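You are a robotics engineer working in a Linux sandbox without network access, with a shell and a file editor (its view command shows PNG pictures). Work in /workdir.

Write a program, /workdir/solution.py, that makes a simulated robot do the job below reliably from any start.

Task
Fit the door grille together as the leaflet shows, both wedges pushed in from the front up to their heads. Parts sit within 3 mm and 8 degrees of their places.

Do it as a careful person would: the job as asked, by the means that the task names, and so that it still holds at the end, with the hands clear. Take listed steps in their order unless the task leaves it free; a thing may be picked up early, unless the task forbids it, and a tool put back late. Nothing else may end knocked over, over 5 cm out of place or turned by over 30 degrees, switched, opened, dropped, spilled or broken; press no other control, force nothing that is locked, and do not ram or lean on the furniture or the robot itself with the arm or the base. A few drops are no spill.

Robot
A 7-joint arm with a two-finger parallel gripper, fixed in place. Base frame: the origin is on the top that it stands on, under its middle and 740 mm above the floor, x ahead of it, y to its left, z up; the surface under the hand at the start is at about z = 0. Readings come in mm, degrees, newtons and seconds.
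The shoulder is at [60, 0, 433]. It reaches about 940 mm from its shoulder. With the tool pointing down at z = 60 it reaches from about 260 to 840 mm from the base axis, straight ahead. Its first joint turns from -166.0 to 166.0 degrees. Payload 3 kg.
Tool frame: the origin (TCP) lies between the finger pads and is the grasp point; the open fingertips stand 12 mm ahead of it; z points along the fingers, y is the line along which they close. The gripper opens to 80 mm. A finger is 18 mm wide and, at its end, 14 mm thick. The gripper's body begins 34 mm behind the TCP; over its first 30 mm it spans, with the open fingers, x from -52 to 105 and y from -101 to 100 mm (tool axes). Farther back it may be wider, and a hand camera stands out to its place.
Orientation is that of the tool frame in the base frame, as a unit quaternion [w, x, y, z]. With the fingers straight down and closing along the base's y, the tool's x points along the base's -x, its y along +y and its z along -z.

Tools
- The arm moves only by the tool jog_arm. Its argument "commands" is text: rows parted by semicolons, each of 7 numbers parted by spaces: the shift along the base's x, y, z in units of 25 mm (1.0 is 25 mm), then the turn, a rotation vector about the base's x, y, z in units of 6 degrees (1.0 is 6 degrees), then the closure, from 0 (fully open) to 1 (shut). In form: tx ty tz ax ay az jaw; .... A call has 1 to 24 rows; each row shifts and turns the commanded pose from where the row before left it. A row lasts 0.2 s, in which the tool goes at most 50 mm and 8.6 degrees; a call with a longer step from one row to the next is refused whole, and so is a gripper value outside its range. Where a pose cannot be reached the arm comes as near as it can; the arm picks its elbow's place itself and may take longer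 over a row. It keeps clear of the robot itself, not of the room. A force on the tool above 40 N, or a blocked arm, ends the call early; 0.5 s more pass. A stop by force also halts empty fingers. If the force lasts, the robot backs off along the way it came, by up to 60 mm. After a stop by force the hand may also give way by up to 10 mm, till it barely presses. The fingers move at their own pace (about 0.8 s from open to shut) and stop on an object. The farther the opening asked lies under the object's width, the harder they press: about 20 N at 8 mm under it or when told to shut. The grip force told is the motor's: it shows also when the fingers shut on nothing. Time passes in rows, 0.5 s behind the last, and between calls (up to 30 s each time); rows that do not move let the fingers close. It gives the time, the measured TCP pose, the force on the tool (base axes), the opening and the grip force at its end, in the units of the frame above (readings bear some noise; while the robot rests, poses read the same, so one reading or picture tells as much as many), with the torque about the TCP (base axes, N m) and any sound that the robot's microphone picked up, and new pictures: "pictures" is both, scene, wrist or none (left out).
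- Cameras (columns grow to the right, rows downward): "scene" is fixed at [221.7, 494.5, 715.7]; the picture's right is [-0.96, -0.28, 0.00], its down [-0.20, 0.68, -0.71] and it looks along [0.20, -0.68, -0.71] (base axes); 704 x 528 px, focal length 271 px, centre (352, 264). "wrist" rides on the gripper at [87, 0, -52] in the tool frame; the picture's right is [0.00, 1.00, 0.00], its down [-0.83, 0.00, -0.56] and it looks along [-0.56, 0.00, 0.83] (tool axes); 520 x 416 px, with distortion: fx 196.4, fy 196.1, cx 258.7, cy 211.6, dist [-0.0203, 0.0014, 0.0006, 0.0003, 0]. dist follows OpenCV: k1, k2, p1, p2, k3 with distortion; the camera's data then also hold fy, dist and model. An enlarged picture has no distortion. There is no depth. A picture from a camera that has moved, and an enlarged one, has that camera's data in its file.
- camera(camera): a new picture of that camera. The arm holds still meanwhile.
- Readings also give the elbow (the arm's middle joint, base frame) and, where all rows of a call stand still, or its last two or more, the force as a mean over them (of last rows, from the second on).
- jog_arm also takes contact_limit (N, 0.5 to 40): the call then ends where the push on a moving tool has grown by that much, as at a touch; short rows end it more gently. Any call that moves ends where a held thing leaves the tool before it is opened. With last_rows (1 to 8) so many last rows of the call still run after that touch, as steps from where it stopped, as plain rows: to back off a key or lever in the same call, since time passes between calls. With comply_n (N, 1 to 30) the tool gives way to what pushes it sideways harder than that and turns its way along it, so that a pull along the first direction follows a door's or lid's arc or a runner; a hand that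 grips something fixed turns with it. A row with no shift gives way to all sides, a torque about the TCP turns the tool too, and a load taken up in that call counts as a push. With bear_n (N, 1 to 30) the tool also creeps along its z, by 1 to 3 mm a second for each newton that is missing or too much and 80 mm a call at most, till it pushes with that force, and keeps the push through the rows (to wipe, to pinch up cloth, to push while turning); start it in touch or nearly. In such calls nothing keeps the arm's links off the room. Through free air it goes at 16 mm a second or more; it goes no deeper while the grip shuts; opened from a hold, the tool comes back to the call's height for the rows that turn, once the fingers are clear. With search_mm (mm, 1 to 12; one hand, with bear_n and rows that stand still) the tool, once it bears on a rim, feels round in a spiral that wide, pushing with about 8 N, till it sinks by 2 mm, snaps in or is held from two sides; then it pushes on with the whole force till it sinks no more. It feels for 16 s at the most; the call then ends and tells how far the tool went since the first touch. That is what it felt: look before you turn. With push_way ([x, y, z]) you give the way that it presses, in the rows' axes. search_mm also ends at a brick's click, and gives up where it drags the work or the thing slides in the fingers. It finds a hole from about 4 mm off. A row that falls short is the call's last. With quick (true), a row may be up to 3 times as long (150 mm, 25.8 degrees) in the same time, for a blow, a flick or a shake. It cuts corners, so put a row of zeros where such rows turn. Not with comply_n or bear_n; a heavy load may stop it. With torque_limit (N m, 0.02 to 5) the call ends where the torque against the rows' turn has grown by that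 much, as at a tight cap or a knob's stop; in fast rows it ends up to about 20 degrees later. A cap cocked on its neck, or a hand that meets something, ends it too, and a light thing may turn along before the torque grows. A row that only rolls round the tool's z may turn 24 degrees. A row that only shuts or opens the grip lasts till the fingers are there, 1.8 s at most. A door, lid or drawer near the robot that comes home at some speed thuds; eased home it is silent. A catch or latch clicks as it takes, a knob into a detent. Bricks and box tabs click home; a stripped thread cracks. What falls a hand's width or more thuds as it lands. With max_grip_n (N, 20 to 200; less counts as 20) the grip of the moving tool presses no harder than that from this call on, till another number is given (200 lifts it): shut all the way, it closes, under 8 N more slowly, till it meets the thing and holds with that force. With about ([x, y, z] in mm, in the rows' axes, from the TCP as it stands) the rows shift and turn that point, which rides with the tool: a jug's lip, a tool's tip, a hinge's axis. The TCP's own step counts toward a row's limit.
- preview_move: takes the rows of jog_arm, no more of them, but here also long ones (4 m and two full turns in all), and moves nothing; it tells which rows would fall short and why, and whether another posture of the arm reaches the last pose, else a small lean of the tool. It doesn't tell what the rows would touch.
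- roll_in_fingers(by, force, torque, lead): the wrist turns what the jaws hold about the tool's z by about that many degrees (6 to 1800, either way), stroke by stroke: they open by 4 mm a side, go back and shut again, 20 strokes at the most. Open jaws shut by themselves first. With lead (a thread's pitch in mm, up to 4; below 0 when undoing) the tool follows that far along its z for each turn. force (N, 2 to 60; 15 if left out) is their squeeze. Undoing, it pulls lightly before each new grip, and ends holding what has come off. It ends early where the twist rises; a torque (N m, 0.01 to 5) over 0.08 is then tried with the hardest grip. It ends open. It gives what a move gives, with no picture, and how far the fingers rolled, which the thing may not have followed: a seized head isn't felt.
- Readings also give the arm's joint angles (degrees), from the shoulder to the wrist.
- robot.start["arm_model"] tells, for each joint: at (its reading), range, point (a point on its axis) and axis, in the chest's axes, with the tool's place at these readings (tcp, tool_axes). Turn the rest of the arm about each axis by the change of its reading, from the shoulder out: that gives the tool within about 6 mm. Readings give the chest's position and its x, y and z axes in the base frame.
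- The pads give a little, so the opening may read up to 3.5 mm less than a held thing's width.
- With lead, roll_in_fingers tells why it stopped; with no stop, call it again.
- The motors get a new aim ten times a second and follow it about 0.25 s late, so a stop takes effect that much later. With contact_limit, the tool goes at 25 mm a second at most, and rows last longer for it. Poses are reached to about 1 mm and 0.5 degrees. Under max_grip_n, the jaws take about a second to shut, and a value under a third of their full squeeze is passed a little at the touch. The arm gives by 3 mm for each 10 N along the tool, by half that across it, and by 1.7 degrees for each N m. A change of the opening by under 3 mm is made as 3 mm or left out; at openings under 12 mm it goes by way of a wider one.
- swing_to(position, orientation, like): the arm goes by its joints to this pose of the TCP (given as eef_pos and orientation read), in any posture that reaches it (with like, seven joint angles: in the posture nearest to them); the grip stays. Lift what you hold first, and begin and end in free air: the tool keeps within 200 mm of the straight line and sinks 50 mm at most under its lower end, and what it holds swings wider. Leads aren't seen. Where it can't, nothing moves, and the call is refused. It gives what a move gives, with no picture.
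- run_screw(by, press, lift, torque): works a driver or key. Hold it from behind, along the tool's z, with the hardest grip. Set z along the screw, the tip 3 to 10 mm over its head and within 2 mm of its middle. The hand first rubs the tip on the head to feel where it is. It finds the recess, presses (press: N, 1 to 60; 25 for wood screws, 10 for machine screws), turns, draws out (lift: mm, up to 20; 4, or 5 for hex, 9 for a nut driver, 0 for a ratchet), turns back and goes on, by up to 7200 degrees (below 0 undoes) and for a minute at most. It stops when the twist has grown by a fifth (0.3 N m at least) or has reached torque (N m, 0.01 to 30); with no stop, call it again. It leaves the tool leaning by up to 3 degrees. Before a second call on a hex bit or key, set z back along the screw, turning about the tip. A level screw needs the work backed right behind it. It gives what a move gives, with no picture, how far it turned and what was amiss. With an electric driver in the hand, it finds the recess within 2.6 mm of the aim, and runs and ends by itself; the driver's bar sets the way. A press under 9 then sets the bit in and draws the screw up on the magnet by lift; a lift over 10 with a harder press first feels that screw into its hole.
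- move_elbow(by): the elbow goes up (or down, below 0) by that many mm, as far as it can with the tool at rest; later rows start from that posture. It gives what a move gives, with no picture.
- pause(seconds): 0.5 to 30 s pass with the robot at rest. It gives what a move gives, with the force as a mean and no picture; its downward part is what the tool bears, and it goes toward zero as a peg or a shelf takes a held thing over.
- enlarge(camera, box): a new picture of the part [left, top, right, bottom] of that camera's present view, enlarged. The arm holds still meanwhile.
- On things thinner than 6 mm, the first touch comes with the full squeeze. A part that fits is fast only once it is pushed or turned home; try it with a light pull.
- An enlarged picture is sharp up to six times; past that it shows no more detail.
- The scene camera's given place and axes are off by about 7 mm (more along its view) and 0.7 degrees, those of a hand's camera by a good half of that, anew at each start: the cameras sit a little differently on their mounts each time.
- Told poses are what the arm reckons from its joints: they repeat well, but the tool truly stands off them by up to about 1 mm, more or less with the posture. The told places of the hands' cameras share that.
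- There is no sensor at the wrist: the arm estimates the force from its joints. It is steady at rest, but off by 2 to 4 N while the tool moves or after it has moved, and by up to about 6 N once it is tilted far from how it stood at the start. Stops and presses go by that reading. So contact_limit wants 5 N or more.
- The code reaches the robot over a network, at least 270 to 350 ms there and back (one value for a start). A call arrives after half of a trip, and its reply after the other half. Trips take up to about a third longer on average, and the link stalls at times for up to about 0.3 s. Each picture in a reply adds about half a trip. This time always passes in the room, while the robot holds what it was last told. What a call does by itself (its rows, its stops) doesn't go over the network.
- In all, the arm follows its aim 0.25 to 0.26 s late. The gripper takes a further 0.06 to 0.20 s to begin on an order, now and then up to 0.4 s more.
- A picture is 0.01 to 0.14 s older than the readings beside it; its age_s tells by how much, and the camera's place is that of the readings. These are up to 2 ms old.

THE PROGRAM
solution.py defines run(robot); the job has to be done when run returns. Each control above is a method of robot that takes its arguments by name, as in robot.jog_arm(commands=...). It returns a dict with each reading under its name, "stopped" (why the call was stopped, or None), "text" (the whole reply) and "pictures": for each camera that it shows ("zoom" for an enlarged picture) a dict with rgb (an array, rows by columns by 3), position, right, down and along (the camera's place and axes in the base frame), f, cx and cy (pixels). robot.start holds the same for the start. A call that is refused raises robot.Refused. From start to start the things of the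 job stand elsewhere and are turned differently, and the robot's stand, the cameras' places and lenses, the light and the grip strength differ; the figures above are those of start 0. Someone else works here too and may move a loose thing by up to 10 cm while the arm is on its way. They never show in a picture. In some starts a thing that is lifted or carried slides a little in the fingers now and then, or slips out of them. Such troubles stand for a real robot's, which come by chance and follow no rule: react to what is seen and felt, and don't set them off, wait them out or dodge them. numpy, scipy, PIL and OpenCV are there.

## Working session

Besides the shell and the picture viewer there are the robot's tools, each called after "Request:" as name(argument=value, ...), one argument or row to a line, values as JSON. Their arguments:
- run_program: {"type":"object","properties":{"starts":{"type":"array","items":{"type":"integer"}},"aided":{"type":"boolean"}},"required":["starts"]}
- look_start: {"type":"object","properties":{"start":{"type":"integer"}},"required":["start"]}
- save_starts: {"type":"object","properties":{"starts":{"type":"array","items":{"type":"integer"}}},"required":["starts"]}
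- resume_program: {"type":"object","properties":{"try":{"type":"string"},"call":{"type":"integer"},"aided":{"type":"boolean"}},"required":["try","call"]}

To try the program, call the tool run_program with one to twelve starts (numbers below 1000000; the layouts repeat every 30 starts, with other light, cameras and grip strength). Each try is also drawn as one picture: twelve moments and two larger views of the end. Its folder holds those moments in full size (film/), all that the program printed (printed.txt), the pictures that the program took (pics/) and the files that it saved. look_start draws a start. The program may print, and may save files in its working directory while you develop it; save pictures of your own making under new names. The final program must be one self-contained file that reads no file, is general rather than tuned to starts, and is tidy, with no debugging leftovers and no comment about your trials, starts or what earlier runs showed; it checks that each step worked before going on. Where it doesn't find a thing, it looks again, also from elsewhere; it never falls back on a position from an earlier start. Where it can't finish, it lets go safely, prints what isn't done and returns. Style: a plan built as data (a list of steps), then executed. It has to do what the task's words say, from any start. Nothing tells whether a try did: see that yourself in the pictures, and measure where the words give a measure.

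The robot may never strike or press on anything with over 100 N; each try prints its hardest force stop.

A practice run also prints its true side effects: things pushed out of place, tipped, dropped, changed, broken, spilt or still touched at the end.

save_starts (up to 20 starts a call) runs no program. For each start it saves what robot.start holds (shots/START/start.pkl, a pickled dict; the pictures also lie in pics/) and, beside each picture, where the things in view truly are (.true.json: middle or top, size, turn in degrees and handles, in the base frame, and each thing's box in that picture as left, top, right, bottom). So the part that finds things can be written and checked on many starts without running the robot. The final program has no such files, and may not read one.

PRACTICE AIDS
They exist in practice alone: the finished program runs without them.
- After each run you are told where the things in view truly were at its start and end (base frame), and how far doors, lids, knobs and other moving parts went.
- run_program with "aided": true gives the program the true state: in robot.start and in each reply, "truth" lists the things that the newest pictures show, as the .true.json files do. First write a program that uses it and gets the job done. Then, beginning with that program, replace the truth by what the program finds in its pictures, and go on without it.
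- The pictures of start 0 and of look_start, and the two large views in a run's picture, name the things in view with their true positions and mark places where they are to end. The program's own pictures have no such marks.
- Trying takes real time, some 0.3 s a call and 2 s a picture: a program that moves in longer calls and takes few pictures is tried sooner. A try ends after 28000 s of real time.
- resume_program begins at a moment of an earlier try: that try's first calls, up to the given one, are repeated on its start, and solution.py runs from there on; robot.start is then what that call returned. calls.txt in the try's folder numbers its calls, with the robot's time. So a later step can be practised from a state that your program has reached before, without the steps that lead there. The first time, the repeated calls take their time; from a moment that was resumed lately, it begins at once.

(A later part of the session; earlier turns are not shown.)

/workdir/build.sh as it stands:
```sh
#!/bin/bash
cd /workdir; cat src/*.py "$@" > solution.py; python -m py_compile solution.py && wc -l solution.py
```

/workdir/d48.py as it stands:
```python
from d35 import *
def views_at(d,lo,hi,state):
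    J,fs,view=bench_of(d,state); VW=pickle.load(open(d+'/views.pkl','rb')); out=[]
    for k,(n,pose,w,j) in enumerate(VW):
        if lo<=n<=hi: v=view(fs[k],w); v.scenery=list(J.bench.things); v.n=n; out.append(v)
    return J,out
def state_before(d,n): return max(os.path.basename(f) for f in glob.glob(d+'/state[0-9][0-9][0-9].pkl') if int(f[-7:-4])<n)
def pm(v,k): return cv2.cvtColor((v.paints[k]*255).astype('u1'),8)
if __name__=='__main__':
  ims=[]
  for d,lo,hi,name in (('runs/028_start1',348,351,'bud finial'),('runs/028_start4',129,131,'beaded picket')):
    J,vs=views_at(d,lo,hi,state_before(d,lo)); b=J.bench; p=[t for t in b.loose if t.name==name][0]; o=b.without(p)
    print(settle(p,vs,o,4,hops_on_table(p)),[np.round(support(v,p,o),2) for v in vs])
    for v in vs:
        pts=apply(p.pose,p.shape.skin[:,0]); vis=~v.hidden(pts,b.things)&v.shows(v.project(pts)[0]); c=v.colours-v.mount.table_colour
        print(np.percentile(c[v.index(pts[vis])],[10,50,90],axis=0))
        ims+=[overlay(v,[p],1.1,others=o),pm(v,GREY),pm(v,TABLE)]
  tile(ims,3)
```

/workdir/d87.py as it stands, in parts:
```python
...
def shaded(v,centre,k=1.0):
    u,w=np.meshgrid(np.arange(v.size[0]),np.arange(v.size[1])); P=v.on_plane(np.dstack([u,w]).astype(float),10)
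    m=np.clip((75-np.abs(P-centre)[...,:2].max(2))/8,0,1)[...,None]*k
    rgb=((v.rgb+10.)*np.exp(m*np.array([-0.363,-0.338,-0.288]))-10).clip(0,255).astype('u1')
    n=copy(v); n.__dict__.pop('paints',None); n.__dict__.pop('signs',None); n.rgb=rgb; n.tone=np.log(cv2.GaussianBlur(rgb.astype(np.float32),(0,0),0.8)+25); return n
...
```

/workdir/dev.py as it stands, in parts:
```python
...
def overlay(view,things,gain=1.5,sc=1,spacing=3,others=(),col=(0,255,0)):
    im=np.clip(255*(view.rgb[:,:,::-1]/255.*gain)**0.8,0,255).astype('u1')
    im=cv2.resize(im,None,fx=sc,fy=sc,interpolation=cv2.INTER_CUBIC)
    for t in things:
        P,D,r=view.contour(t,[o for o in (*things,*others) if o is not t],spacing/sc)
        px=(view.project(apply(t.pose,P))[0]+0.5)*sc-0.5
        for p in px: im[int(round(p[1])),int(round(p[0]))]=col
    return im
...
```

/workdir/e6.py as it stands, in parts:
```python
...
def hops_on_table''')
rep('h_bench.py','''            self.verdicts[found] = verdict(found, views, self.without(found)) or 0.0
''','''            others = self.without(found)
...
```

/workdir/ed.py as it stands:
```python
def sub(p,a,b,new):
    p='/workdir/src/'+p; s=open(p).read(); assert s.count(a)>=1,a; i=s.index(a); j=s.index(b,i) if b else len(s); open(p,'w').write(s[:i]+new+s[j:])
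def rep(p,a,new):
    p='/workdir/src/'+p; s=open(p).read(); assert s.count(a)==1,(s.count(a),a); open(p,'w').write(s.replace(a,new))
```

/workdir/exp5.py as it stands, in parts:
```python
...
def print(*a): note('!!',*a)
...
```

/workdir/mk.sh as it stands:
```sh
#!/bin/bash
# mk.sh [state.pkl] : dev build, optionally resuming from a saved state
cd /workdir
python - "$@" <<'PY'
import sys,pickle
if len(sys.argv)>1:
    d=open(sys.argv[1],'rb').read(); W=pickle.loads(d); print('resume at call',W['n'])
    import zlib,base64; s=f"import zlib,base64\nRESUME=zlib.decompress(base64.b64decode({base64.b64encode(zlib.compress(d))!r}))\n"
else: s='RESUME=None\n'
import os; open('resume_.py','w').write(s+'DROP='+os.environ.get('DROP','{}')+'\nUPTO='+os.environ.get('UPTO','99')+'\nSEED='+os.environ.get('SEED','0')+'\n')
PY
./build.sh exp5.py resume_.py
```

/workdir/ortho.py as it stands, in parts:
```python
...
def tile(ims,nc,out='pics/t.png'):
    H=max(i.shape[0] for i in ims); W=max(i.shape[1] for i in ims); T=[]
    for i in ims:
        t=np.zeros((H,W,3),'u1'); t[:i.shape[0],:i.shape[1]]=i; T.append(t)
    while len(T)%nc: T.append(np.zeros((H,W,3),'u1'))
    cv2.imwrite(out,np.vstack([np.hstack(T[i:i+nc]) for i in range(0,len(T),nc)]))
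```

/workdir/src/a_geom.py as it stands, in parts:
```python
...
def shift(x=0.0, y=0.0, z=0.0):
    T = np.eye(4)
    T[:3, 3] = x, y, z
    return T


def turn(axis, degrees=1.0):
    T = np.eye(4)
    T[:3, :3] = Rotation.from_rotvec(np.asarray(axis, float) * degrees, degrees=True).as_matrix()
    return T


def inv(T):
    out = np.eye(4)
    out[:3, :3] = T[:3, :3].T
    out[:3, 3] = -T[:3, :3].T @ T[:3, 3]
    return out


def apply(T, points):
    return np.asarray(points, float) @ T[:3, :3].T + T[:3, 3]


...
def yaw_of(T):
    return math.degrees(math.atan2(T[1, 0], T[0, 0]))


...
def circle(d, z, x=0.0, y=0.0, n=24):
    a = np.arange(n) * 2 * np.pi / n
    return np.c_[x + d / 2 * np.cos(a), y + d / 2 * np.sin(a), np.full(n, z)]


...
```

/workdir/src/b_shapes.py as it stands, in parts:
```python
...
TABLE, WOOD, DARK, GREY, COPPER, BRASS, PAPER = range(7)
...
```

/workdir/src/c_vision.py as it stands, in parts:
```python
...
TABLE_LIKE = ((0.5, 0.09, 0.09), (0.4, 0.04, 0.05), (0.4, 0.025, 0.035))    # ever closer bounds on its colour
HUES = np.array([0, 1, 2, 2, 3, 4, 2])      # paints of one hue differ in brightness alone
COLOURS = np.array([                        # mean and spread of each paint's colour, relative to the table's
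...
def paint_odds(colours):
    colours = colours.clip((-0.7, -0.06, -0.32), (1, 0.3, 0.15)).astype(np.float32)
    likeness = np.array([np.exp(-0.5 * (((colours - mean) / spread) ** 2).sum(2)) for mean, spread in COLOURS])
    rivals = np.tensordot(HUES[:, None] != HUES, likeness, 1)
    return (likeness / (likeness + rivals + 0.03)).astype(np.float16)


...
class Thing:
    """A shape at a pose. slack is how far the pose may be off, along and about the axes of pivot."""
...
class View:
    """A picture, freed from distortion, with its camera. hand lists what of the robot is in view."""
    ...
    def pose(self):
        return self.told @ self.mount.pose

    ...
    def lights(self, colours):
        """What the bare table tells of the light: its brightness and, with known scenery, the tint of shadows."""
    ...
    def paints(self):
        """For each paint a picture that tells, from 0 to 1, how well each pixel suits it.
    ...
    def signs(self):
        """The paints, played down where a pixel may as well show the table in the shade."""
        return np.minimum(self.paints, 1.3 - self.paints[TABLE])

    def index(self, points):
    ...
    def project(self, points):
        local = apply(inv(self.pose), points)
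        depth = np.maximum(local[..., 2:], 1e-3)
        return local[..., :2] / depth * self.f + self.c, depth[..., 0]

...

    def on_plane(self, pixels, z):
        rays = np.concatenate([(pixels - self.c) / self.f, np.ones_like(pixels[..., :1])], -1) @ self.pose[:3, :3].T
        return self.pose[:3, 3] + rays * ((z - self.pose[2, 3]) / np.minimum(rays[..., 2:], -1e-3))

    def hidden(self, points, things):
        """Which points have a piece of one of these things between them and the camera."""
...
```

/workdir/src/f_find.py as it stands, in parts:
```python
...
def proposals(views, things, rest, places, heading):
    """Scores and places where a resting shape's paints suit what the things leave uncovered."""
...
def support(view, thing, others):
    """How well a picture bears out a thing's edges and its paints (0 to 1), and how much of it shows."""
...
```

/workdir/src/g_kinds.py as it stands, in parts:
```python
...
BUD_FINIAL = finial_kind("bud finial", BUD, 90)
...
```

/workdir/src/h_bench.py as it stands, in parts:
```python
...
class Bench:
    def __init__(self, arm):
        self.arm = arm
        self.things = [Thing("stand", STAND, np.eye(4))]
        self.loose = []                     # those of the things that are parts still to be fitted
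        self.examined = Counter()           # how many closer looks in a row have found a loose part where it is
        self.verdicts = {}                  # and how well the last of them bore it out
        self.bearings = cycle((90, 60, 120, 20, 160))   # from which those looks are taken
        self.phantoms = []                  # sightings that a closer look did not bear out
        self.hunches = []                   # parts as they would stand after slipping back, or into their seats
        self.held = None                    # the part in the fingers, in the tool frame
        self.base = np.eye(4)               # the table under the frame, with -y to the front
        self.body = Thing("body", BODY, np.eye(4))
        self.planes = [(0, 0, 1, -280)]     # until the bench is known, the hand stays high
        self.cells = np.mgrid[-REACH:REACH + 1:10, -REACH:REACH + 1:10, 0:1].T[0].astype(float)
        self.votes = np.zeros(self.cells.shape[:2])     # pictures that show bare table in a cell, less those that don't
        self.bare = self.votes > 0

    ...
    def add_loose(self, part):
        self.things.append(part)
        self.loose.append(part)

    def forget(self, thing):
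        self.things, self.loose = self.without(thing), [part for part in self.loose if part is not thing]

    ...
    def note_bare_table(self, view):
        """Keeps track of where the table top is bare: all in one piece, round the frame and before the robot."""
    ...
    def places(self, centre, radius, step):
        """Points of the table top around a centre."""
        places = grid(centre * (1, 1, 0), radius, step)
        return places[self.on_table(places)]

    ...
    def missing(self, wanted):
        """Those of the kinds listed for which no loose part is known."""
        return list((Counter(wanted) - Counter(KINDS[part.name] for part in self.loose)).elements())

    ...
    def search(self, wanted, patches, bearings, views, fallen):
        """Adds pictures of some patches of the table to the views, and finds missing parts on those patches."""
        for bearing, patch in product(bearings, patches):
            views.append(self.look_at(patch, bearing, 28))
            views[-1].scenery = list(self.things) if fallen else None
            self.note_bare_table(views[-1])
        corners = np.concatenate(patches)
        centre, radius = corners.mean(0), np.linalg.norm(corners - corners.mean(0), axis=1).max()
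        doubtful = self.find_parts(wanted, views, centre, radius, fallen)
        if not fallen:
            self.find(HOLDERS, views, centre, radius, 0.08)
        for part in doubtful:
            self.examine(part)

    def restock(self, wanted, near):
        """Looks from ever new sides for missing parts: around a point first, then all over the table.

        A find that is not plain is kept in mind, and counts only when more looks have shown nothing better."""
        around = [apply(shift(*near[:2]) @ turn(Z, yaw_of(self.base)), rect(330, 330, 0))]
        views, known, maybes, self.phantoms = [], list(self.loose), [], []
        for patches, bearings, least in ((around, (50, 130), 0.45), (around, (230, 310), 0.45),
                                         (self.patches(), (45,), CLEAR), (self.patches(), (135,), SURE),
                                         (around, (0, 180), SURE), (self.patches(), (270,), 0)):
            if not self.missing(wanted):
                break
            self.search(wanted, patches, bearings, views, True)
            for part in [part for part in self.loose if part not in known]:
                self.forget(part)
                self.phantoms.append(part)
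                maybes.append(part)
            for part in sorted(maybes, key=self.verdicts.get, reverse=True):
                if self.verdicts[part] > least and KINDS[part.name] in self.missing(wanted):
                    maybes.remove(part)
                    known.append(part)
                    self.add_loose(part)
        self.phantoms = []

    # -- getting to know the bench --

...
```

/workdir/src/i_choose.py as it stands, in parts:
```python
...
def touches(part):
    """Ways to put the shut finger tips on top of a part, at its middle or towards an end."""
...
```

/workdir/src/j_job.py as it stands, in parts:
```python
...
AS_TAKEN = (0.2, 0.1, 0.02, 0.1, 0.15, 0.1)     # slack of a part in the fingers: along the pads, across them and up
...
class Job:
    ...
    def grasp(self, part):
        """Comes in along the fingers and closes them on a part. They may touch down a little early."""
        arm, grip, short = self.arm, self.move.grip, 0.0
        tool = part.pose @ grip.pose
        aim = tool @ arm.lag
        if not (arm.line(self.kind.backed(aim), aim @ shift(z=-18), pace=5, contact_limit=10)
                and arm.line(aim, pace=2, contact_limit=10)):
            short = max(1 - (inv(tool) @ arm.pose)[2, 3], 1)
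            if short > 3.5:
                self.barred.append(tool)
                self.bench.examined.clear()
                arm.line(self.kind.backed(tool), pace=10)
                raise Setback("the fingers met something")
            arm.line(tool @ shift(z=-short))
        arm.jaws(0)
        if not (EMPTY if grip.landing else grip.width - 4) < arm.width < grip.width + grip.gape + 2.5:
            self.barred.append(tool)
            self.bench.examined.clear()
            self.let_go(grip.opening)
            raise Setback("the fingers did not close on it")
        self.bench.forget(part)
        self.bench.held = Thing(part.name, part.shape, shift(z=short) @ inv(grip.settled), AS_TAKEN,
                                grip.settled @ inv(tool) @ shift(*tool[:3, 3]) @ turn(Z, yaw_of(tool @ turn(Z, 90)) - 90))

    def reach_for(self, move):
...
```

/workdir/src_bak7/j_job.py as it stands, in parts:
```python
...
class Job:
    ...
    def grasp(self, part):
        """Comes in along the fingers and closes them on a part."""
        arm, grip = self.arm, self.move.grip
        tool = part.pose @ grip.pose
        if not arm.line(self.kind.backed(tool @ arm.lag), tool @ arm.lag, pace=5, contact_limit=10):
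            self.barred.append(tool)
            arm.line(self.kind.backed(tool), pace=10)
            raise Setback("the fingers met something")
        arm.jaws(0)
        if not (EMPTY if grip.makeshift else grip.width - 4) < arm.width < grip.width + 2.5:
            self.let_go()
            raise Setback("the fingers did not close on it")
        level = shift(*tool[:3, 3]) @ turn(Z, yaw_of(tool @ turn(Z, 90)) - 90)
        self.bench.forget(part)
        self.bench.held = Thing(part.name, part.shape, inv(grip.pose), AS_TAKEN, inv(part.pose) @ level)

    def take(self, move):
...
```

```bash
cd /workdir && export OMP_NUM_THREADS=1 OPENBLAS_NUM_THREADS=1 && cat > d88.py <<'EOF'
from d87 import *
from itertools import islice
ims=[]
for d in ('runs/038_start41','runs/040_start42','runs/038_start34','runs/038_start43','runs/040_start38'):
    st=sorted(glob.glob(d+'/state[0-9]*.pkl'))[0]; n=int(st[-7:-4])
    J,vs=views_at(d,0,n,os.path.basename(st)); b=J.bench
    p=[t for t in b.loose if t.name=='bud finial'][0]; b.forget(p)
    VS=[v for v in vs if v.f[0]<700 and v.pose[2,3]>250]
    V=sorted([v for v in VS if support(v,p,b.things)[2]>0.7],key=lambda v:abs(v.f[0]/np.linalg.norm(v.pose[:3,3]-p.middle)-0.95))[:3]
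    V=[shaded(v,p.middle+(30,20,0)) for v in V]
    for v in V: v.scenery=list(b.things)
    rest=BUD_FINIAL.rests[0]
    P=list(islice(proposals(V,b.things,rest,b.places(p.middle+(40,-30,0),233,rest.step),yaw_of(b.base)),200))
    print(d,[(k,round(s,2)) for k,(s,pl) in enumerate(P) if np.linalg.norm((pl[:3,3]-p.middle)[:2])<6],[round(s,2) for s,_ in P[:17:4]])
    for v in V[:2]:
        u,vv=v.project(p.middle)[0].astype(int); cr=lambda im:cv2.resize(cv2.copyMakeBorder(im,150,150,150,150,0)[vv:vv+300,u:u+300],(300,300))
        g=lambda a:cv2.cvtColor((a.astype('f4')*255).clip(0,255).astype('u1'),8)
        im=g(v.signs[GREY])
        for s,pl in P[:16]: cv2.circle(im,tuple(int(x) for x in v.project(pl[:3,3]+Z*20)[0]),3,(0,0,255),-1)
        ims+=[cr(overlay(v,[],1.2)),cr(im)]
tile(ims,4)
EOF
python d88.py
```

```text
runs/038_start41 [(23, np.float64(0.5))] [np.float64(0.73), np.float64(0.64), np.float64(0.58), np.float64(0.55), np.float64(0.59)]
runs/040_start42 [(26, np.float64(0.48))] [np.float64(0.64), np.float64(0.55), np.float64(0.48), np.float64(0.51), np.float64(0.51)]
runs/038_start34 [] [np.float64(0.77), np.float64(0.76), np.float64(0.73), np.float64(0.73), np.float64(0.72)]
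runs/038_start43 [(21, np.float64(0.53))] [np.float64(0.78), np.float64(0.77), np.float64(0.73), np.float64(0.55), np.float64(0.54)]
runs/040_start38 [(38, np.float64(0.46))] [np.float64(0.64), np.float64(0.61), np.float64(0.59), np.float64(0.56), np.float64(0.5)]
```

View /workdir/pics/t.png

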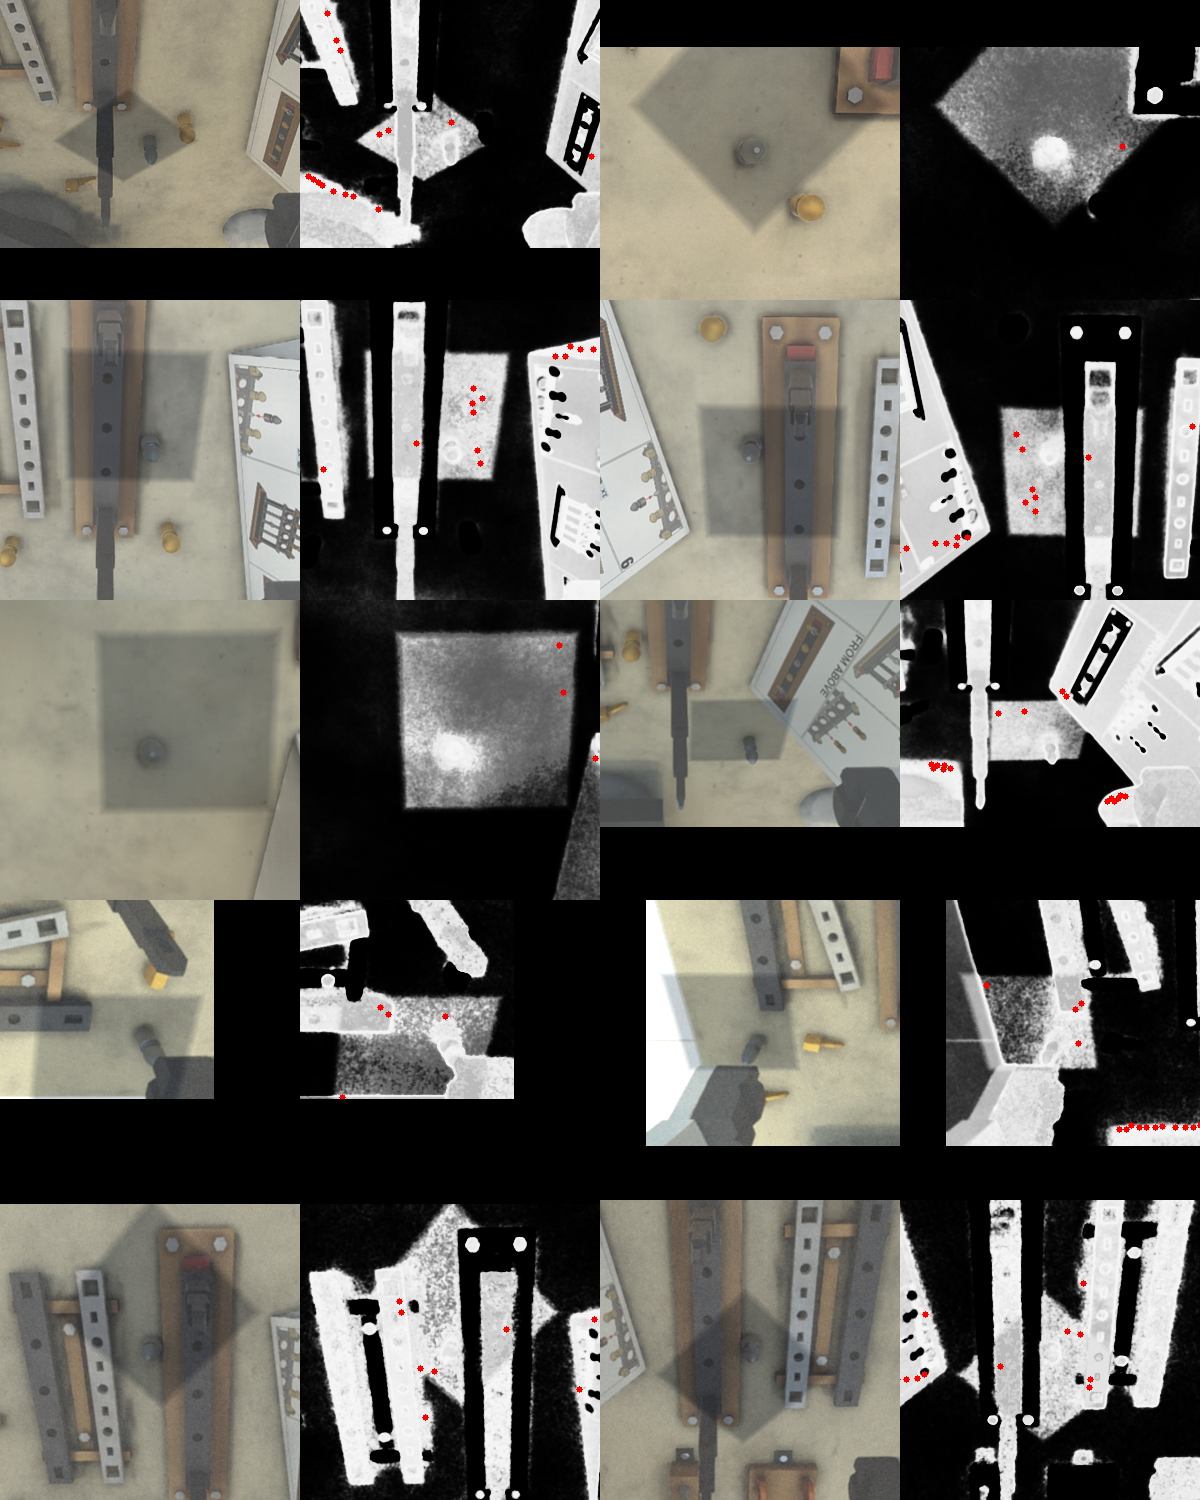

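```bash
cd /workdir && export OMP_NUM_THREADS=1 OPENBLAS_NUM_THREADS=1 && python - <<'EOF'
from ed import *
rep('c_vision.py','''        return np.minimum(self.paints, 1.3 - self.paints[TABLE])
''','''        if not self.scenery:
            return self.paints
        colours = self.colours - self.mount.table_colour
        shaded = paint_odds(colours - next(self.lights(colours)) - SHADE)[TABLE]
        return np.minimum(self.paints, 1.3 - np.maximum(self.paints[TABLE], shaded))
''')
rep('c_vision.py','''HUES = np.array''','''SHADE = (-0.25, -0.02, 0.035)               # what a shadow does to it
HUES = np.array''')
rep('h_bench.py','''            views[-1].scenery = list(self.things) if fallen else None
            self.note_bare_table(views[-1])
''','''            self.note_bare_table(copy(views[-1]))
            views[-1].scenery = list(self.things) if fallen else None
''')
EOF
(python d87.py 0 > a.txt 2>&1 & python d87.py 1 > b.txt 2>&1; wait); cat a.txt b.txt
```

```text
038_start32 bud  3 52/19 50/19 47/20 ball 3 46/09 62/16 59/14 bras 3 53/00 66/00 61/00
038_start36 bud  3 31/18 31/17 34/20 ball 3 51/11 66/14 59/12 bras 3 34/33 43/00 39/35
038_start41 bud  3 36/26 36/21 41/21 ball 3 40/17 58/23 51/22 bras 3 33/00 51/00 44/00
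040_start35 bud  3 39/27 37/27 40/27 ball 3 46/10 69/14 54/12 bras 3 44/00 61/00 54/00
040_start42 bud  3 32/27 30/27 33/27 ball 3 43/15 59/17 54/14 bras 3 54/27 63/29 62/00
040_start45 bud  3 30/24 27/23 30/15 ball 3 35/13 54/18 49/15 bras 3 34/00 48/00 42/00
038_start34 bud  3 44/27 42/23 43/21 ball 3 36/18 52/25 50/25 bras 3 46/00 54/00 51/00
038_start37 bud  3 35/23 33/18 35/13 ball 3 44/14 64/18 53/15 bras 3 42/21 57/29 53/00
038_start43 bud  3 41/30 40/18 36/11 ball 3 34/17 47/23 42/16 bras 3 45/35 60/44 52/42
040_start38 bud  3 34/24 33/25 31/25 ball 3 34/16 52/23 51/21 bras 3 45/24 63/00 56/27
040_start44 bud  3 25/13 23/12 25/15 ball 3 26/19 58/52 48/52 bras 3 31/22 59/45 56/43
040_start46 bud  3 30/32 31/28 37/28 ball 3 32/20 48/29 40/25 bras 3 40/00 61/00 45/00
```

```bash
cd /workdir && export OMP_NUM_THREADS=1 OPENBLAS_NUM_THREADS=1 && python - <<'EOF'
from ed import *
rep('h_bench.py','''    def restock(self, wanted, near):
        """Looks from ever new sides for missing parts: around a point first, then all over the table.

        A find that is not plain is kept in mind, and counts only when more looks have shown nothing better."""
''','''    def restock(self, wanted, near):
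        """Looks from ever new sides for missing parts: around a point first, then all over the table.

        A find that is not plain is kept in mind, and counts only when more looks have shown nothing better.
        Parts that were looked for in vain are looked for again when they are the first of those wanted."""
        self.unfound = min(self.unfound, len(self.missing(wanted)))
        if len(self.missing(wanted)) == self.unfound and not self.missing(wanted[:1]):
            return
''')
rep('h_bench.py','''            self.search(wanted, patches, bearings, views, True)
''','''            self.search(wanted, patches, np.add(bearings, self.aside), views, True)
''')
rep('h_bench.py','''                    self.add_loose(part)
        self.phantoms = []
''','''                    self.add_loose(part)
        self.phantoms, self.unfound = [], len(self.missing(wanted))
        self.aside += 25 * bool(self.unfound)
''')
rep('h_bench.py','''        self.hunches = []                   # parts as''','''        self.unfound = 0                    # how many parts the last search has missed
        self.aside = 0                      # degrees by which the next one looks from other sides
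        self.hunches = []                   # parts as''')
EOF
./build.sh; awk 'length>120{print FILENAME":"FNR": "length": "$0}' src/*.py; python -m pyflakes solution.py 2>&1 | head; python - <<'EOF'
import ast,re,collections
src=open('/workdir/solution.py').read(); tree=ast.parse(src)
words=collections.Counter(re.findall(r'[A-Za-z_]\w*',re.sub(r'#.*','',src)))
names=set()
for n in ast.walk(tree):
    if isinstance(n,(ast.FunctionDef,ast.ClassDef)): names.add(n.name)
    elif isinstance(n,ast.Name) and isinstance(n.ctx,ast.Store): names.add(n.id)
    elif isinstance(n,ast.Attribute) and isinstance(n.ctx,ast.Store): names.add(n.attr)
    elif isinstance(n,ast.alias): names.add(n.asname or n.name)
    elif isinstance(n,ast.arg): names.add(n.arg)
print([n for n in names if words[n]<2])
for f in ast.walk(tree):
    if isinstance(f,ast.FunctionDef):
        st={n.id for n in ast.walk(f) if isinstance(n,ast.Name) and isinstance(n.ctx,ast.Store)}|{a.arg for a in f.args.args}
        ld={n.id for n in ast.walk(f) if isinstance(n,ast.Name) and isinstance(n.ctx,ast.Load)}
        if st-ld-{'_','self'}: print(f.name,st-ld-{'_','self'})
EOF
```

```text
2404 solution.py
src/b_shapes.py:48: 121:     square = np.concatenate([apply(turn(Z, yaw), [(5.5, y, 0) for y in (-5.5, -3.5, 3.5)]) for yaw in (0, 90, 180, 270)])
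src/h_bench.py:270: 123:         """Things of a kind that these pictures may show, each with its score. Fallen ones may lie on or lean on others."""
src/i_choose.py:72: 122:         askew, beyond = np.linalg.norm(touches[0] - touches[1]) / width, 2 * np.abs(y[passed] - ends.mean()).max() - width
src/i_choose.py:149: 123:         """A good move to a spot. For a rest, spots lists (cost, place); onward tells what it costs to go on from there."""
src/j_job.py:84: 122:                                 grip.settled @ inv(tool) @ shift(*tool[:3, 3]) @ turn(Z, yaw_of(tool @ turn(Z, 90)) - 90))
python3.13: No module named pyflakes
['on_plane']
```

```bash
cd /workdir && cat src/i_choose.py src/e_arm.py
```

```text
# ---------------------------------------------------------------------------
# Choosing a part, a grip and a place to set something down
# ---------------------------------------------------------------------------

STROKES = np.array([15, 30, 50, 75, 100, 125, 150, 180, 220])   # lengths by which a part may be dragged
DICE = np.random.default_rng(0)
STUCK = 30                                  # what it costs to leave a part where it can't go straight to its seat


@dataclass(eq=False)
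class Move:
    """A part, the grip to take it with, and the pose to bring it to. If that isn't its seat, laid is how it will lie.

    With a grip of no width, the part is not lifted but dragged along under the shut finger tips."""
    cost: float
    part: Thing
    grip: Grip
    goal: np.ndarray = None
    laid: Thing = None


def cheapest(moves):
    return min(filter(None, moves), key=lambda move: move.cost, default=None)


def half_in(part, seat):
    """Whether a loose part is on its way into a seat."""
    return np.linalg.norm(part.middle - apply(seat, part.shape.middle)) < 30


def crowds(other, part):
    """Whether a thing lies so near a part that it may be in the hand's way."""
    return np.linalg.norm((other.cloud - part.middle)[:, :2], axis=1).min() < 160


def nearest_rest(part):
    """The way to rest on the table that is most like a part's pose, and the place that leads to that pose."""
    kind = KINDS[part.name]
    rest = max(filter(None, (kind.laid, *kind.fallen)), key=lambda rest: rest.pose[2, :3] @ part.pose[2, :3])
    return rest, part.pose @ inv(rest.pose)


def touches(part):
    """Ways to put the shut finger tips on top of a part, at its middle or towards an end."""
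    level = shift(*part.middle) @ turn(Z, yaw_of(nearest_rest(part)[1]))
    points = apply(inv(level) @ part.pose, part.shape.skin[:, 0])
    end = points[:, 0].max() - 7
    for along in (0, *both_ways(end / 2, end)) if KINDS[part.name].long else (0,):
        top = points[np.linalg.norm(points[:, :2] - (along, 0), axis=1) < 11, 2].max(initial=0)
        for yaw, tilt in product(ROUND, (0, *both_ways(12, 22, 35, 45, 52))):
            tool = level @ shift(along, 0, top) @ turn(Z, yaw) @ turn(Y, tilt) @ DOWN @ shift(9 * np.sign(tilt), 0, -12)
            yield Grip(inv(part.pose) @ tool, inv(part.pose) @ tool, 0, 2 + abs(tilt) / 20, 0)


def odd_grips(part):
    """Makeshift grips that close level across a part however it lies, to carry it as it is."""
    rest, off = nearest_rest(part)
    landing = rest.tipped(twist(turn(Z, -yaw_of(off)) @ off)[3:], 1)
    points = apply(part.pose, np.r_[part.shape.skin[:, 0], part.shape.corners])
    length = np.ptp(points[:, :2], axis=0).max()
    yaws, offsets = ((0, 180), (length / 6, length / 3.4)) if KINDS[part.name].long else (ROUND, (length / 5,))
    for yaw, tilt, along, up in product(yaws, (0, -22, 22, 36, 48), (0, *both_ways(*offsets)), (0, 3, 7)):
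        tool = shift(*part.middle + up * Z) @ turn(Z, yaw_of(off) + yaw) @ shift(along) @ turn(Y, tilt) @ DOWN
        x, y, z = apply(shift(z=3.5) @ inv(tool), points).T
        passed, padded = (np.abs(x) < 11) & (z < 15), (np.abs(x) < 8) & (z > -6) & (z < 10)
        if padded.sum() < 10 or np.ptp(y[passed]) > 60 or z.min() < -30:
            continue
        width, ends = np.ptp(y[padded]), np.array([y[padded].min(), y[padded].max()])
        touches = [np.c_[x, z][padded & (np.abs(y - end) < 0.7)].mean(0) for end in ends]
        askew, beyond = np.linalg.norm(touches[0] - touches[1]) / width, 2 * np.abs(y[passed] - ends.mean()).max() - width
        if askew < 0.5 and beyond < 12:
            pose = inv(part.pose) @ tool @ shift(0, ends.mean(), -3.5)
            yield Grip(pose, pose, width, 5 + 10 * askew + beyond / 2 + up / 3 + abs(tilt) / 20 + abs(along) / 15, 10,
                       beyond, landing)


def leaned(part, grips):
    """Random variants of the makeshift grips that close level, with the closing line tilted and turned a little.

    The part is taken to follow the fingers half way."""
    for grip in grips * 6 if KINDS[part.name].may_lean else ():
        up, pad = (part.pose @ grip.pose)[2, :3], shift(z=3.5)
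        if grip.landing and abs(up[1]) < 0.1:
            lean, yaw, tilt = DICE.uniform(-1, 1, 3) * (26, 8, 10)
            half, tilted = turn(lean * np.cross(Y, up) + yaw * up, 0.5), turn(Y, tilt) @ inv(pad)
            yield replace(grip, pose=grip.pose @ pad @ half @ half @ tilted, settled=grip.settled @ pad @ half @ tilted,
                          cost=grip.cost + 1 + abs(lean) / 4, gape=grip.gape + abs(lean) / 6)


class Chooser:
    """Rates ways of taking and leaving a part among some things. Barred tool poses are left out."""

    def __init__(self, bench, things, part, grips, barred):
        self.arm, self.things = bench.arm, [thing for thing in things if thing is not part]
        self.room = bench.room(self.things)
        self.part, self.kind, self.barred, self.known = part, KINDS[part.name], barred, {}
        self.grips = sorted(grips, key=lambda grip: grip.cost)

    def toll(self, way, opening, watched):
        """The toll on a way of the hand. It grips at the second pose and looks from the third at a pose watched."""
        key = (np.round(way, 2) + 0.0).tobytes(), opening
            barred = any((apart(way[1], other) < (8, 12)).all() for other in self.barred)
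            self.known[key] = math.inf if barred else self.room.toll(way, opening)
            if self.known[key] < math.inf:
                self.arm.lens.told = way[2] @ self.arm.camera
                skin = self.kind.shape.skin[::1 + len(self.kind.shape.skin) // 60, 0]
                self.known[key] += 8 * self.arm.lens.hidden(apply(watched, skin), self.things).mean()

    def at_rest(self, pose, grip, leaving=False):
        """The toll on taking the part from a pose on the bench, or on leaving it there."""
        tool, opening = (pose @ grip.settled, grip.parting) if leaving else (pose @ grip.pose, grip.opening)
        if tool[2, 2] > 0.3:
            return math.inf
        lever = np.linalg.norm((apply(pose, self.kind.shape.middle) - tool[:3, 3])[:2])
        return (self.toll([shift(z=self.kind.rise) @ tool, tool, self.kind.backed(tool)], opening, pose)
                + max(lever - 45, 0))

    def at_seat(self, seat, grip):
        poses = [seat @ shift(*offset) for offset in (Z * self.kind.drop, *self.kind.entries[::-1])]
        way = [pose @ grip.pose for pose in poses]
        return self.toll([self.kind.backed(way[0]), *way], grip.opening, poses[1])

    def takes(self, pose):
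        """The moves that take the part up from a pose, plain grips first."""
        return (Move(cost, self.part, grip) for grip in self.grips
                if (cost := grip.cost + self.at_rest(pose, grip)) < math.inf)

    def can_take(self):
        return any(self.takes(self.part.pose))

    def to_seat(self, pose, seat):
        """The best move from a pose to a seat; None if there is none."""
        best = Move(math.inf, self.part, None)
        goals = sorted((apart(pose, seat @ turn(Z, yaw))[1] / 120, yaw) for yaw in self.kind.turns)
        for grip in self.grips:
            if grip.cost < best.cost and not grip.landing:
                taken = grip.cost + self.at_rest(pose, grip)
                for cost, yaw in goals:
                    goal = seat @ turn(Z, yaw)
                    if taken + cost < best.cost and (total := taken + cost + self.at_seat(goal, grip)) < best.cost:
                        best = Move(total, self.part, grip, goal)
        return best if best.grip else None

    def to_spot(self, spots, onward):
        """A good move to a spot. For a rest, spots lists (cost, place); onward tells what it costs to go on from there."""
        takes, moves = sorted(self.takes(self.part.pose), key=lambda take: take.cost), []
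        plain = [take for take in takes if self.kind.laid and not take.grip.landing]
        for take in (*plain[:3], *[take for take in takes if take.grip.landing][:3]):
            rest = take.grip.landing or self.kind.laid
            options = (replace(take, cost=take.cost + cost + toll + onward(place @ rest.pose),
                               goal=place @ rest.release, laid=rest.thing(self.kind.name, place))
                       for cost, place in spots(rest)
                       if (toll := self.at_rest(place @ rest.release, take.grip, True)) < math.inf)
            moves += islice((move for move in options if move.cost < math.inf), 8)
        return cheapest(moves)

    def to_slide(self, slides, onward):
        """A good way to drag the part by one of some slides, each a cost, a shift and how the part will lie then.

        The finger tips have to lead, for a part would swing round in front of them."""
        pose, takes = self.part.pose, sorted(self.takes(self.part.pose), key=lambda take: take.cost)

        def pulls(cost, way, laid):
            for take in takes:
                tool = pose @ take.grip.pose
                lead = (apply(tool, 12 * Z) - self.part.middle) * (1, 1, 0)
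                if np.linalg.norm(lead - max(lead @ unit(way), 0) * unit(way)) < 10 + 0.2 * np.linalg.norm(lead):
                    sunk = shift(z=min(laid.middle[2] - self.part.middle[2], 0)) @ tool
                    toll = self.toll([shift(*way) @ sunk, shift(*0.3 * way) @ sunk, tool], 0, pose)
                    if toll < math.inf:
                        yield Move(cost + take.cost / 2 + toll, self.part, take.grip, shift(*way) @ pose, laid)

        moves = filter(None, (cheapest(islice(pulls(*slide), 4)) for slide in slides))
        return cheapest(replace(move, cost=move.cost + onward(move.laid)) for move in islice(moves, 8))


@dataclass
class Planner:
    """Finds the next move for the first of the steps still to do, with odd grips if need be."""
    bench: Bench
    steps: list
    barred: list
    odd: bool

    def chooser(self, part, things, as_it_lies=True):
        grips = list(KINDS[part.name].grips)
        if self.odd and as_it_lies:
            grips += odd_grips(part)
            grips += list(leaned(part, grips))
        return Chooser(self.bench, things, part, grips, self.barred)

    def last_step(self, part):
        return [step for step in self.steps if step.kind.name == part.name][-1]

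    def foresee(self, step):
        """The things that stay where they are, as they will stand when it is a step's turn."""
        things = self.bench.without(*self.bench.loose)
        for earlier in self.steps[:self.steps.index(step)]:
            things.append(Thing(earlier.kind.name, earlier.kind.shape, earlier.seat_among(things)))
        return things

    def aside(self, part, spared=()):
        """A move that sets a part down, well away from those spared, where it can be taken in its turn; or None."""
        step = self.last_step(part)
        things = self.foresee(step)
        later, seat = self.chooser(part, [*things, *self.bench.loose], False), step.seat_among(things)

        def onward(pose):
            if any(crowds(replace(part, pose=pose), other) for other in spared):
                return math.inf
            if move := later.to_seat(pose, seat):
                return move.cost
            turning_over = cheapest(take for take in later.takes(pose) if pose[2, 2] < 0.9 and step.kind.laid)
            return STUCK + turning_over.cost if turning_over else math.inf

        return self.chooser(part, self.bench.things).to_spot(cache(lambda rest: self.bench.spots(part, rest)), onward)

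    def drag(self, part):
        """A move that drags a part to where it can be taken; None if nothing helps.

        Failing that, its neighbours are set aside, and then it is at least dragged away from tall things."""
        bench, (rest, off), others = self.bench, nearest_rest(part), self.bench.without(part)
        cloud, yaw, slides = bench.room(others).cloud, yaw_of(off), []
        tall = cKDTree(cloud[cloud[:, 2] > 45, :2])
        for bearing in (yaw, yaw + 180, *yaw_of(bench.base) + np.arange(0, 360, 30)):
            way = apply(turn(Z, bearing), X)
            for length in STROKES[STROKES <= bench.free_run(part, way, STROKES[-1])]:
                laid = rest.thing(part.name, shift(*(part.middle + length * way)[:2]) @ turn(Z, yaw))
                cramped = (120 - tall.query(laid.cloud[::5, :2])[0]).clip(0).mean()
                if bench.on_table(laid.middle + 50 * way):
                    slides.append((cramped / 2 + length / 50 + awkwardness(laid.middle), length * way, laid))
        slides.sort(key=lambda slide: slide[0])

        @cache
        def onward(laid):
            return next((take.cost for take in self.chooser(laid, others).takes(laid.pose)), STUCK)

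        move = Chooser(bench, others, part, touches(part), self.barred).to_slide(slides, onward)
        if move and onward(move.laid) < STUCK:
            return move
        return self.clear_away(self.neighbours(part), part) or move

    def neighbours(self, part):
        """The loose parts round a part that could be set aside, nearest first."""
        near = [other for other in self.bench.loose
                if other is not part and KINDS[other.name].laid and crowds(other, part)]
        return sorted(near, key=lambda other: np.linalg.norm(other.middle - part.middle))

    def clear_away(self, others, part):
        return next(filter(None, (self.aside(other, [part]) for other in others)), None)

    def make_room(self, part):
        """A move that sets aside a neighbour which keeps the hand off a part; None if there is none."""
        if self.chooser(part, self.bench.things).can_take():
            return None
        near = self.neighbours(part)
        for group in (*([other] for other in near), near):
            if self.chooser(part, self.bench.without(*group)).can_take() and (move := self.clear_away(group, part)):
                return move
        return None

    def next_move(self):
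        """A move that makes way, or else one to the step's seat; None if there is neither."""
        step, things = self.steps[0], self.bench.things
        for part in self.bench.loose:
            later = self.last_step(part)
            if later.kind is not step.kind and not self.chooser(part, self.foresee(later)).can_take():
                if move := self.aside(part) or self.make_room(part) or replace(self, odd=True).aside(part):
                    return move
        seat = step.seat_among(things)
        parts = [part for part in self.bench.loose if part.name == step.kind.name]
        parts = [part for part in parts if half_in(part, seat)] or parts
        return (cheapest(self.chooser(part, things, False).to_seat(part.pose, seat) for part in parts)
                or cheapest(map(self.aside, parts)) or cheapest(map(self.make_room, parts))
                or cheapest(self.drag(part) for part in parts if self.odd and not half_in(part, seat)))


# ---------------------------------------------------------------------------
# Moving the arm and taking pictures
# ---------------------------------------------------------------------------

EMPTY = 2.0                                 # an opening under which the fingers hold nothing


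class Setback(Exception):
    """A move or a check went wrong; the step has to be looked at anew."""


class Slip(Setback):
    def __init__(self):
        super().__init__("it has left the fingers")


class Blocked(Setback):
    def __init__(self):
        super().__init__("the arm was stopped on its way")


class Arm:
    """The robot's calls in terms of poses. aim is the commanded pose, pose the measured one."""

    def __init__(self, robot):
        self.robot, self.chain = robot, Chain(robot.start)
        self.mount = Mount((4, 4, 4, 0.5, 0.5, 0.5))
        self.opening = 80.0
        self.note(robot.start)
        self.aim = self.pose
        self.lens = View(robot.start["pictures"]["wrist"], self.mount)
        self.camera_readings = [twist(inv(self.pose) @ self.lens.told)]

    @property
    def camera(self):
        """The wrist camera's told place in the tool frame."""
        return untwist(np.median(self.camera_readings, 0))

    @property
    def span(self):
        """How far the fingers stand apart."""
        return max(self.opening, self.width)

    @property
    def lag(self):
        """Where the aim lies as seen from the measured pose; it stays about the same while the arm goes on."""
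        return inv(self.pose) @ self.aim

    def note(self, reply):
        """Takes over a reply's readings; tells whether the call ran to its end."""
        self.pose = shift(*reply["eef_pos"])
        self.pose[:3, :3] = Rotation.from_quat(np.roll(reply["orientation"], -1)).as_matrix()
        self.joints, self.width = np.array(reply["joint angles"], float), reply["grip_width"]
        self.force = np.array(reply["ft_force"], float)
        if reply["stopped"]:
            self.aim = self.pose
            if "left the tool" in reply["stopped"]:
                raise Slip()
        return not reply["stopped"]

    def rows(self, steps):
        return ";".join(" ".join(f"{v:.5f}" for v in (*step[:3] / 25, *step[3:] / 6, 1 - self.opening / 80))
                        for step in steps)

    def jog(self, steps, **options):
        return all(self.note(self.robot.jog_arm(commands=self.rows(steps[i:i + 24]), pictures="none", **options))
                   for i in range(0, len(steps), 24))

    def line(self, *goals, pace=25.0, **options):
        """Goes straight from pose to pose, pace mm a row; tells whether it got there unhindered."""
        steps = []
        for goal in goals:
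            count = max(1, math.ceil((apart(self.aim, goal) / (pace, 5)).max()))
            steps += [way_between(self.aim, goal) / count] * count
            self.aim = goal
        return self.jog(steps, **options)

    def wipe(self, way, force):
        """Goes a level way while bearing down with a force."""
        self.line(shift(*way) @ self.aim, pace=max(4, np.linalg.norm(way) / 23), bear_n=force, push_way=[0, 0, -1],
                  contact_limit=2 * force)
        self.aim = self.pose

    def reaches(self, *goals):
        """Whether the robot itself expects to get through these poses."""
        steps = [way_between(a, b) for a, b in pairwise([self.aim, *goals])]
        return "fall short" not in self.robot.preview_move(commands=self.rows(steps))["text"]

    def swing(self, last):
        """Goes by the joints to a posture, or along the same way by short straight lines."""
        goal = self.chain.forward(last)[0]
        quaternion = np.roll(Rotation.from_matrix(goal[:3, :3]).as_quat(), 1)
        try:
            reply = self.robot.swing_to(position=goal[:3, 3].tolist(), orientation=quaternion.tolist(),
                                        like=last.tolist())
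        except self.robot.Refused:
            postures = np.linspace(self.joints, last, 2 + int(np.abs(last - self.joints).max() / 10))
            return self.line(*(self.chain.forward(joints)[0] for joints in postures[1:]))
        self.aim = goal
        return self.note(reply)

    def jaws(self, opening):
        if opening != self.opening:
            self.opening = float(opening)
            self.jog([np.zeros(6)])

    def wait(self):
        self.note(self.robot.pause(seconds=1.5))

    def view(self, points=None):
        """A picture from the wrist, enlarged to the part that shows these points if that gains anything."""
        box = None
        if points is not None:
            self.lens.told = self.pose @ self.camera
            box = self.lens.box_around(points)
        reply = self.robot.camera(camera="wrist") if box is None else self.robot.enlarge(camera="wrist", box=box)
        view = View(reply["pictures"]["wrist" if box is None else "zoom"], self.mount)
        self.camera_readings.append(twist(inv(self.pose) @ view.told))
        self.pose = view.told @ inv(self.camera)
        view.hand = [Thing("hand", hand_shape(self.width), self.pose)]
        return view

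    def pad_views(self):
        """Pictures of the open finger tips, with the camera placed in the tool frame."""
        views = [self.view(apply(self.pose, piece.corners * (2, 1, 2))) for piece in PADS.pieces]
        for view in views:
            view.told, view.hand = self.camera, []
        return views

    def facing(self, point, distance, yaw, tilt):
        """The tool pose from which the wrist camera looks at a point."""
        pose = turn(Z, yaw) @ turn(Y, tilt) @ DOWN
        return shift(*(point - apply(pose @ self.camera, Z * distance))) @ pose
```

```bash
cd /workdir && export OMP_NUM_THREADS=1 OPENBLAS_NUM_THREADS=1 && python - <<'EOF'
from ed import *
rep('c_vision.py','''    def on_plane(self, pixels, z):
        rays = np.concatenate([(pixels - self.c) / self.f, np.ones_like(pixels[..., :1])], -1) @ self.pose[:3, :3].T
        return self.pose[:3, 3] + rays * ((z - self.pose[2, 3]) / np.minimum(rays[..., 2:], -1e-3))

''','')
open('dev.py','a').write('''
def _on_plane(self, pixels, z):
    rays = np.concatenate([(pixels - self.c) / self.f, np.ones_like(pixels[..., :1])], -1) @ self.pose[:3, :3].T
    return self.pose[:3, 3] + rays * ((z - self.pose[2, 3]) / np.minimum(rays[..., 2:], -1e-3))
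View.on_plane=_on_plane
''')
rep('b_shapes.py','''    square = np.concatenate([apply(turn(Z, yaw), [(5.5, y, 0) for y in (-5.5, -3.5, 3.5)]) for yaw in (0, 90, 180, 270)])''',
'''    side = [(5.5, y, 0) for y in (-5.5, -3.5, 3.5)]
    square = np.concatenate([apply(turn(Z, yaw), side) for yaw in (0, 90, 180, 270)])''')
rep('h_bench.py','''"""Things of a kind that these pictures may show, each with its score. Fallen ones may lie on or lean on others."""''',
'''"""Things of a kind that these pictures may show, with their scores. Fallen ones may rest on other things."""''')
rep('i_choose.py','''        touches = [np.c_[x, z][padded & (np.abs(y - end) < 0.7)].mean(0) for end in ends]
        askew, beyond = np.linalg.norm(touches[0] - touches[1]) / width, 2 * np.abs(y[passed] - ends.mean()).max() - width
''','''        left, right = (np.c_[x, z][padded & (np.abs(y - end) < 0.7)].mean(0) for end in ends)
        askew, beyond = np.linalg.norm(left - right) / width, 2 * np.abs(y[passed] - ends.mean()).max() - width
''')
rep('i_choose.py','''"""A good move to a spot. For a rest, spots lists (cost, place); onward tells what it costs to go on from there."""''',
'''"""A good move to a spot. For a rest, spots lists (cost, place); onward tells the cost of going on from one."""''')
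rep('j_job.py','''        self.bench.held = Thing(part.name, part.shape, shift(z=short) @ inv(grip.settled), AS_TAKEN,
                                grip.settled @ inv(tool) @ shift(*tool[:3, 3]) @ turn(Z, yaw_of(tool @ turn(Z, 90)) - 90))
''','''        level = shift(*tool[:3, 3]) @ turn(Z, yaw_of(tool @ turn(Z, 90)) - 90)
        self.bench.held = Thing(part.name, part.shape, shift(z=short) @ inv(grip.settled), AS_TAKEN,
                                grip.settled @ inv(tool) @ level)
''')
EOF
awk 'length>120{print FILENAME":"FNR": "length}' src/*.py; sed -n 44,58p src/b_shapes.py; rm -rf src_bak14; cp -r src src_bak14; ./mk.sh; du -sh runs; df -h /workdir | tail -1
```

```text
def twisted_shape():
    """A square bar with one full twist, which hides and blocks as if it were round."""
    side = [(5.5, y, 0) for y in (-5.5, -3.5, 3.5)]
    square = np.concatenate([apply(turn(Z, yaw), side) for yaw in (0, 90, 180, 270)])
    sections = [apply(shift(z=z) @ turn(Z, 6 * np.clip(z - 32.4, 0, 60)), square)
                for z in (22, *np.linspace(32.4, 92.4, 31), 101.6)]
    shape = picket_shape(DARK).turned([(14, 32), (14, 92)], DARK, edged=False)
    shape.box(11, 11, 22, 32, DARK, edged=False).box(11, 11, 92, 101.6, DARK, edged=False)
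    shape.edges = np.concatenate([shape.edges, Shape().loft(sections, DARK).edges])
    return shape


def ring_shape():
2561 solution.py
4.5G	runs
/dev/vda        252G  6.1G   76G   8% /
```

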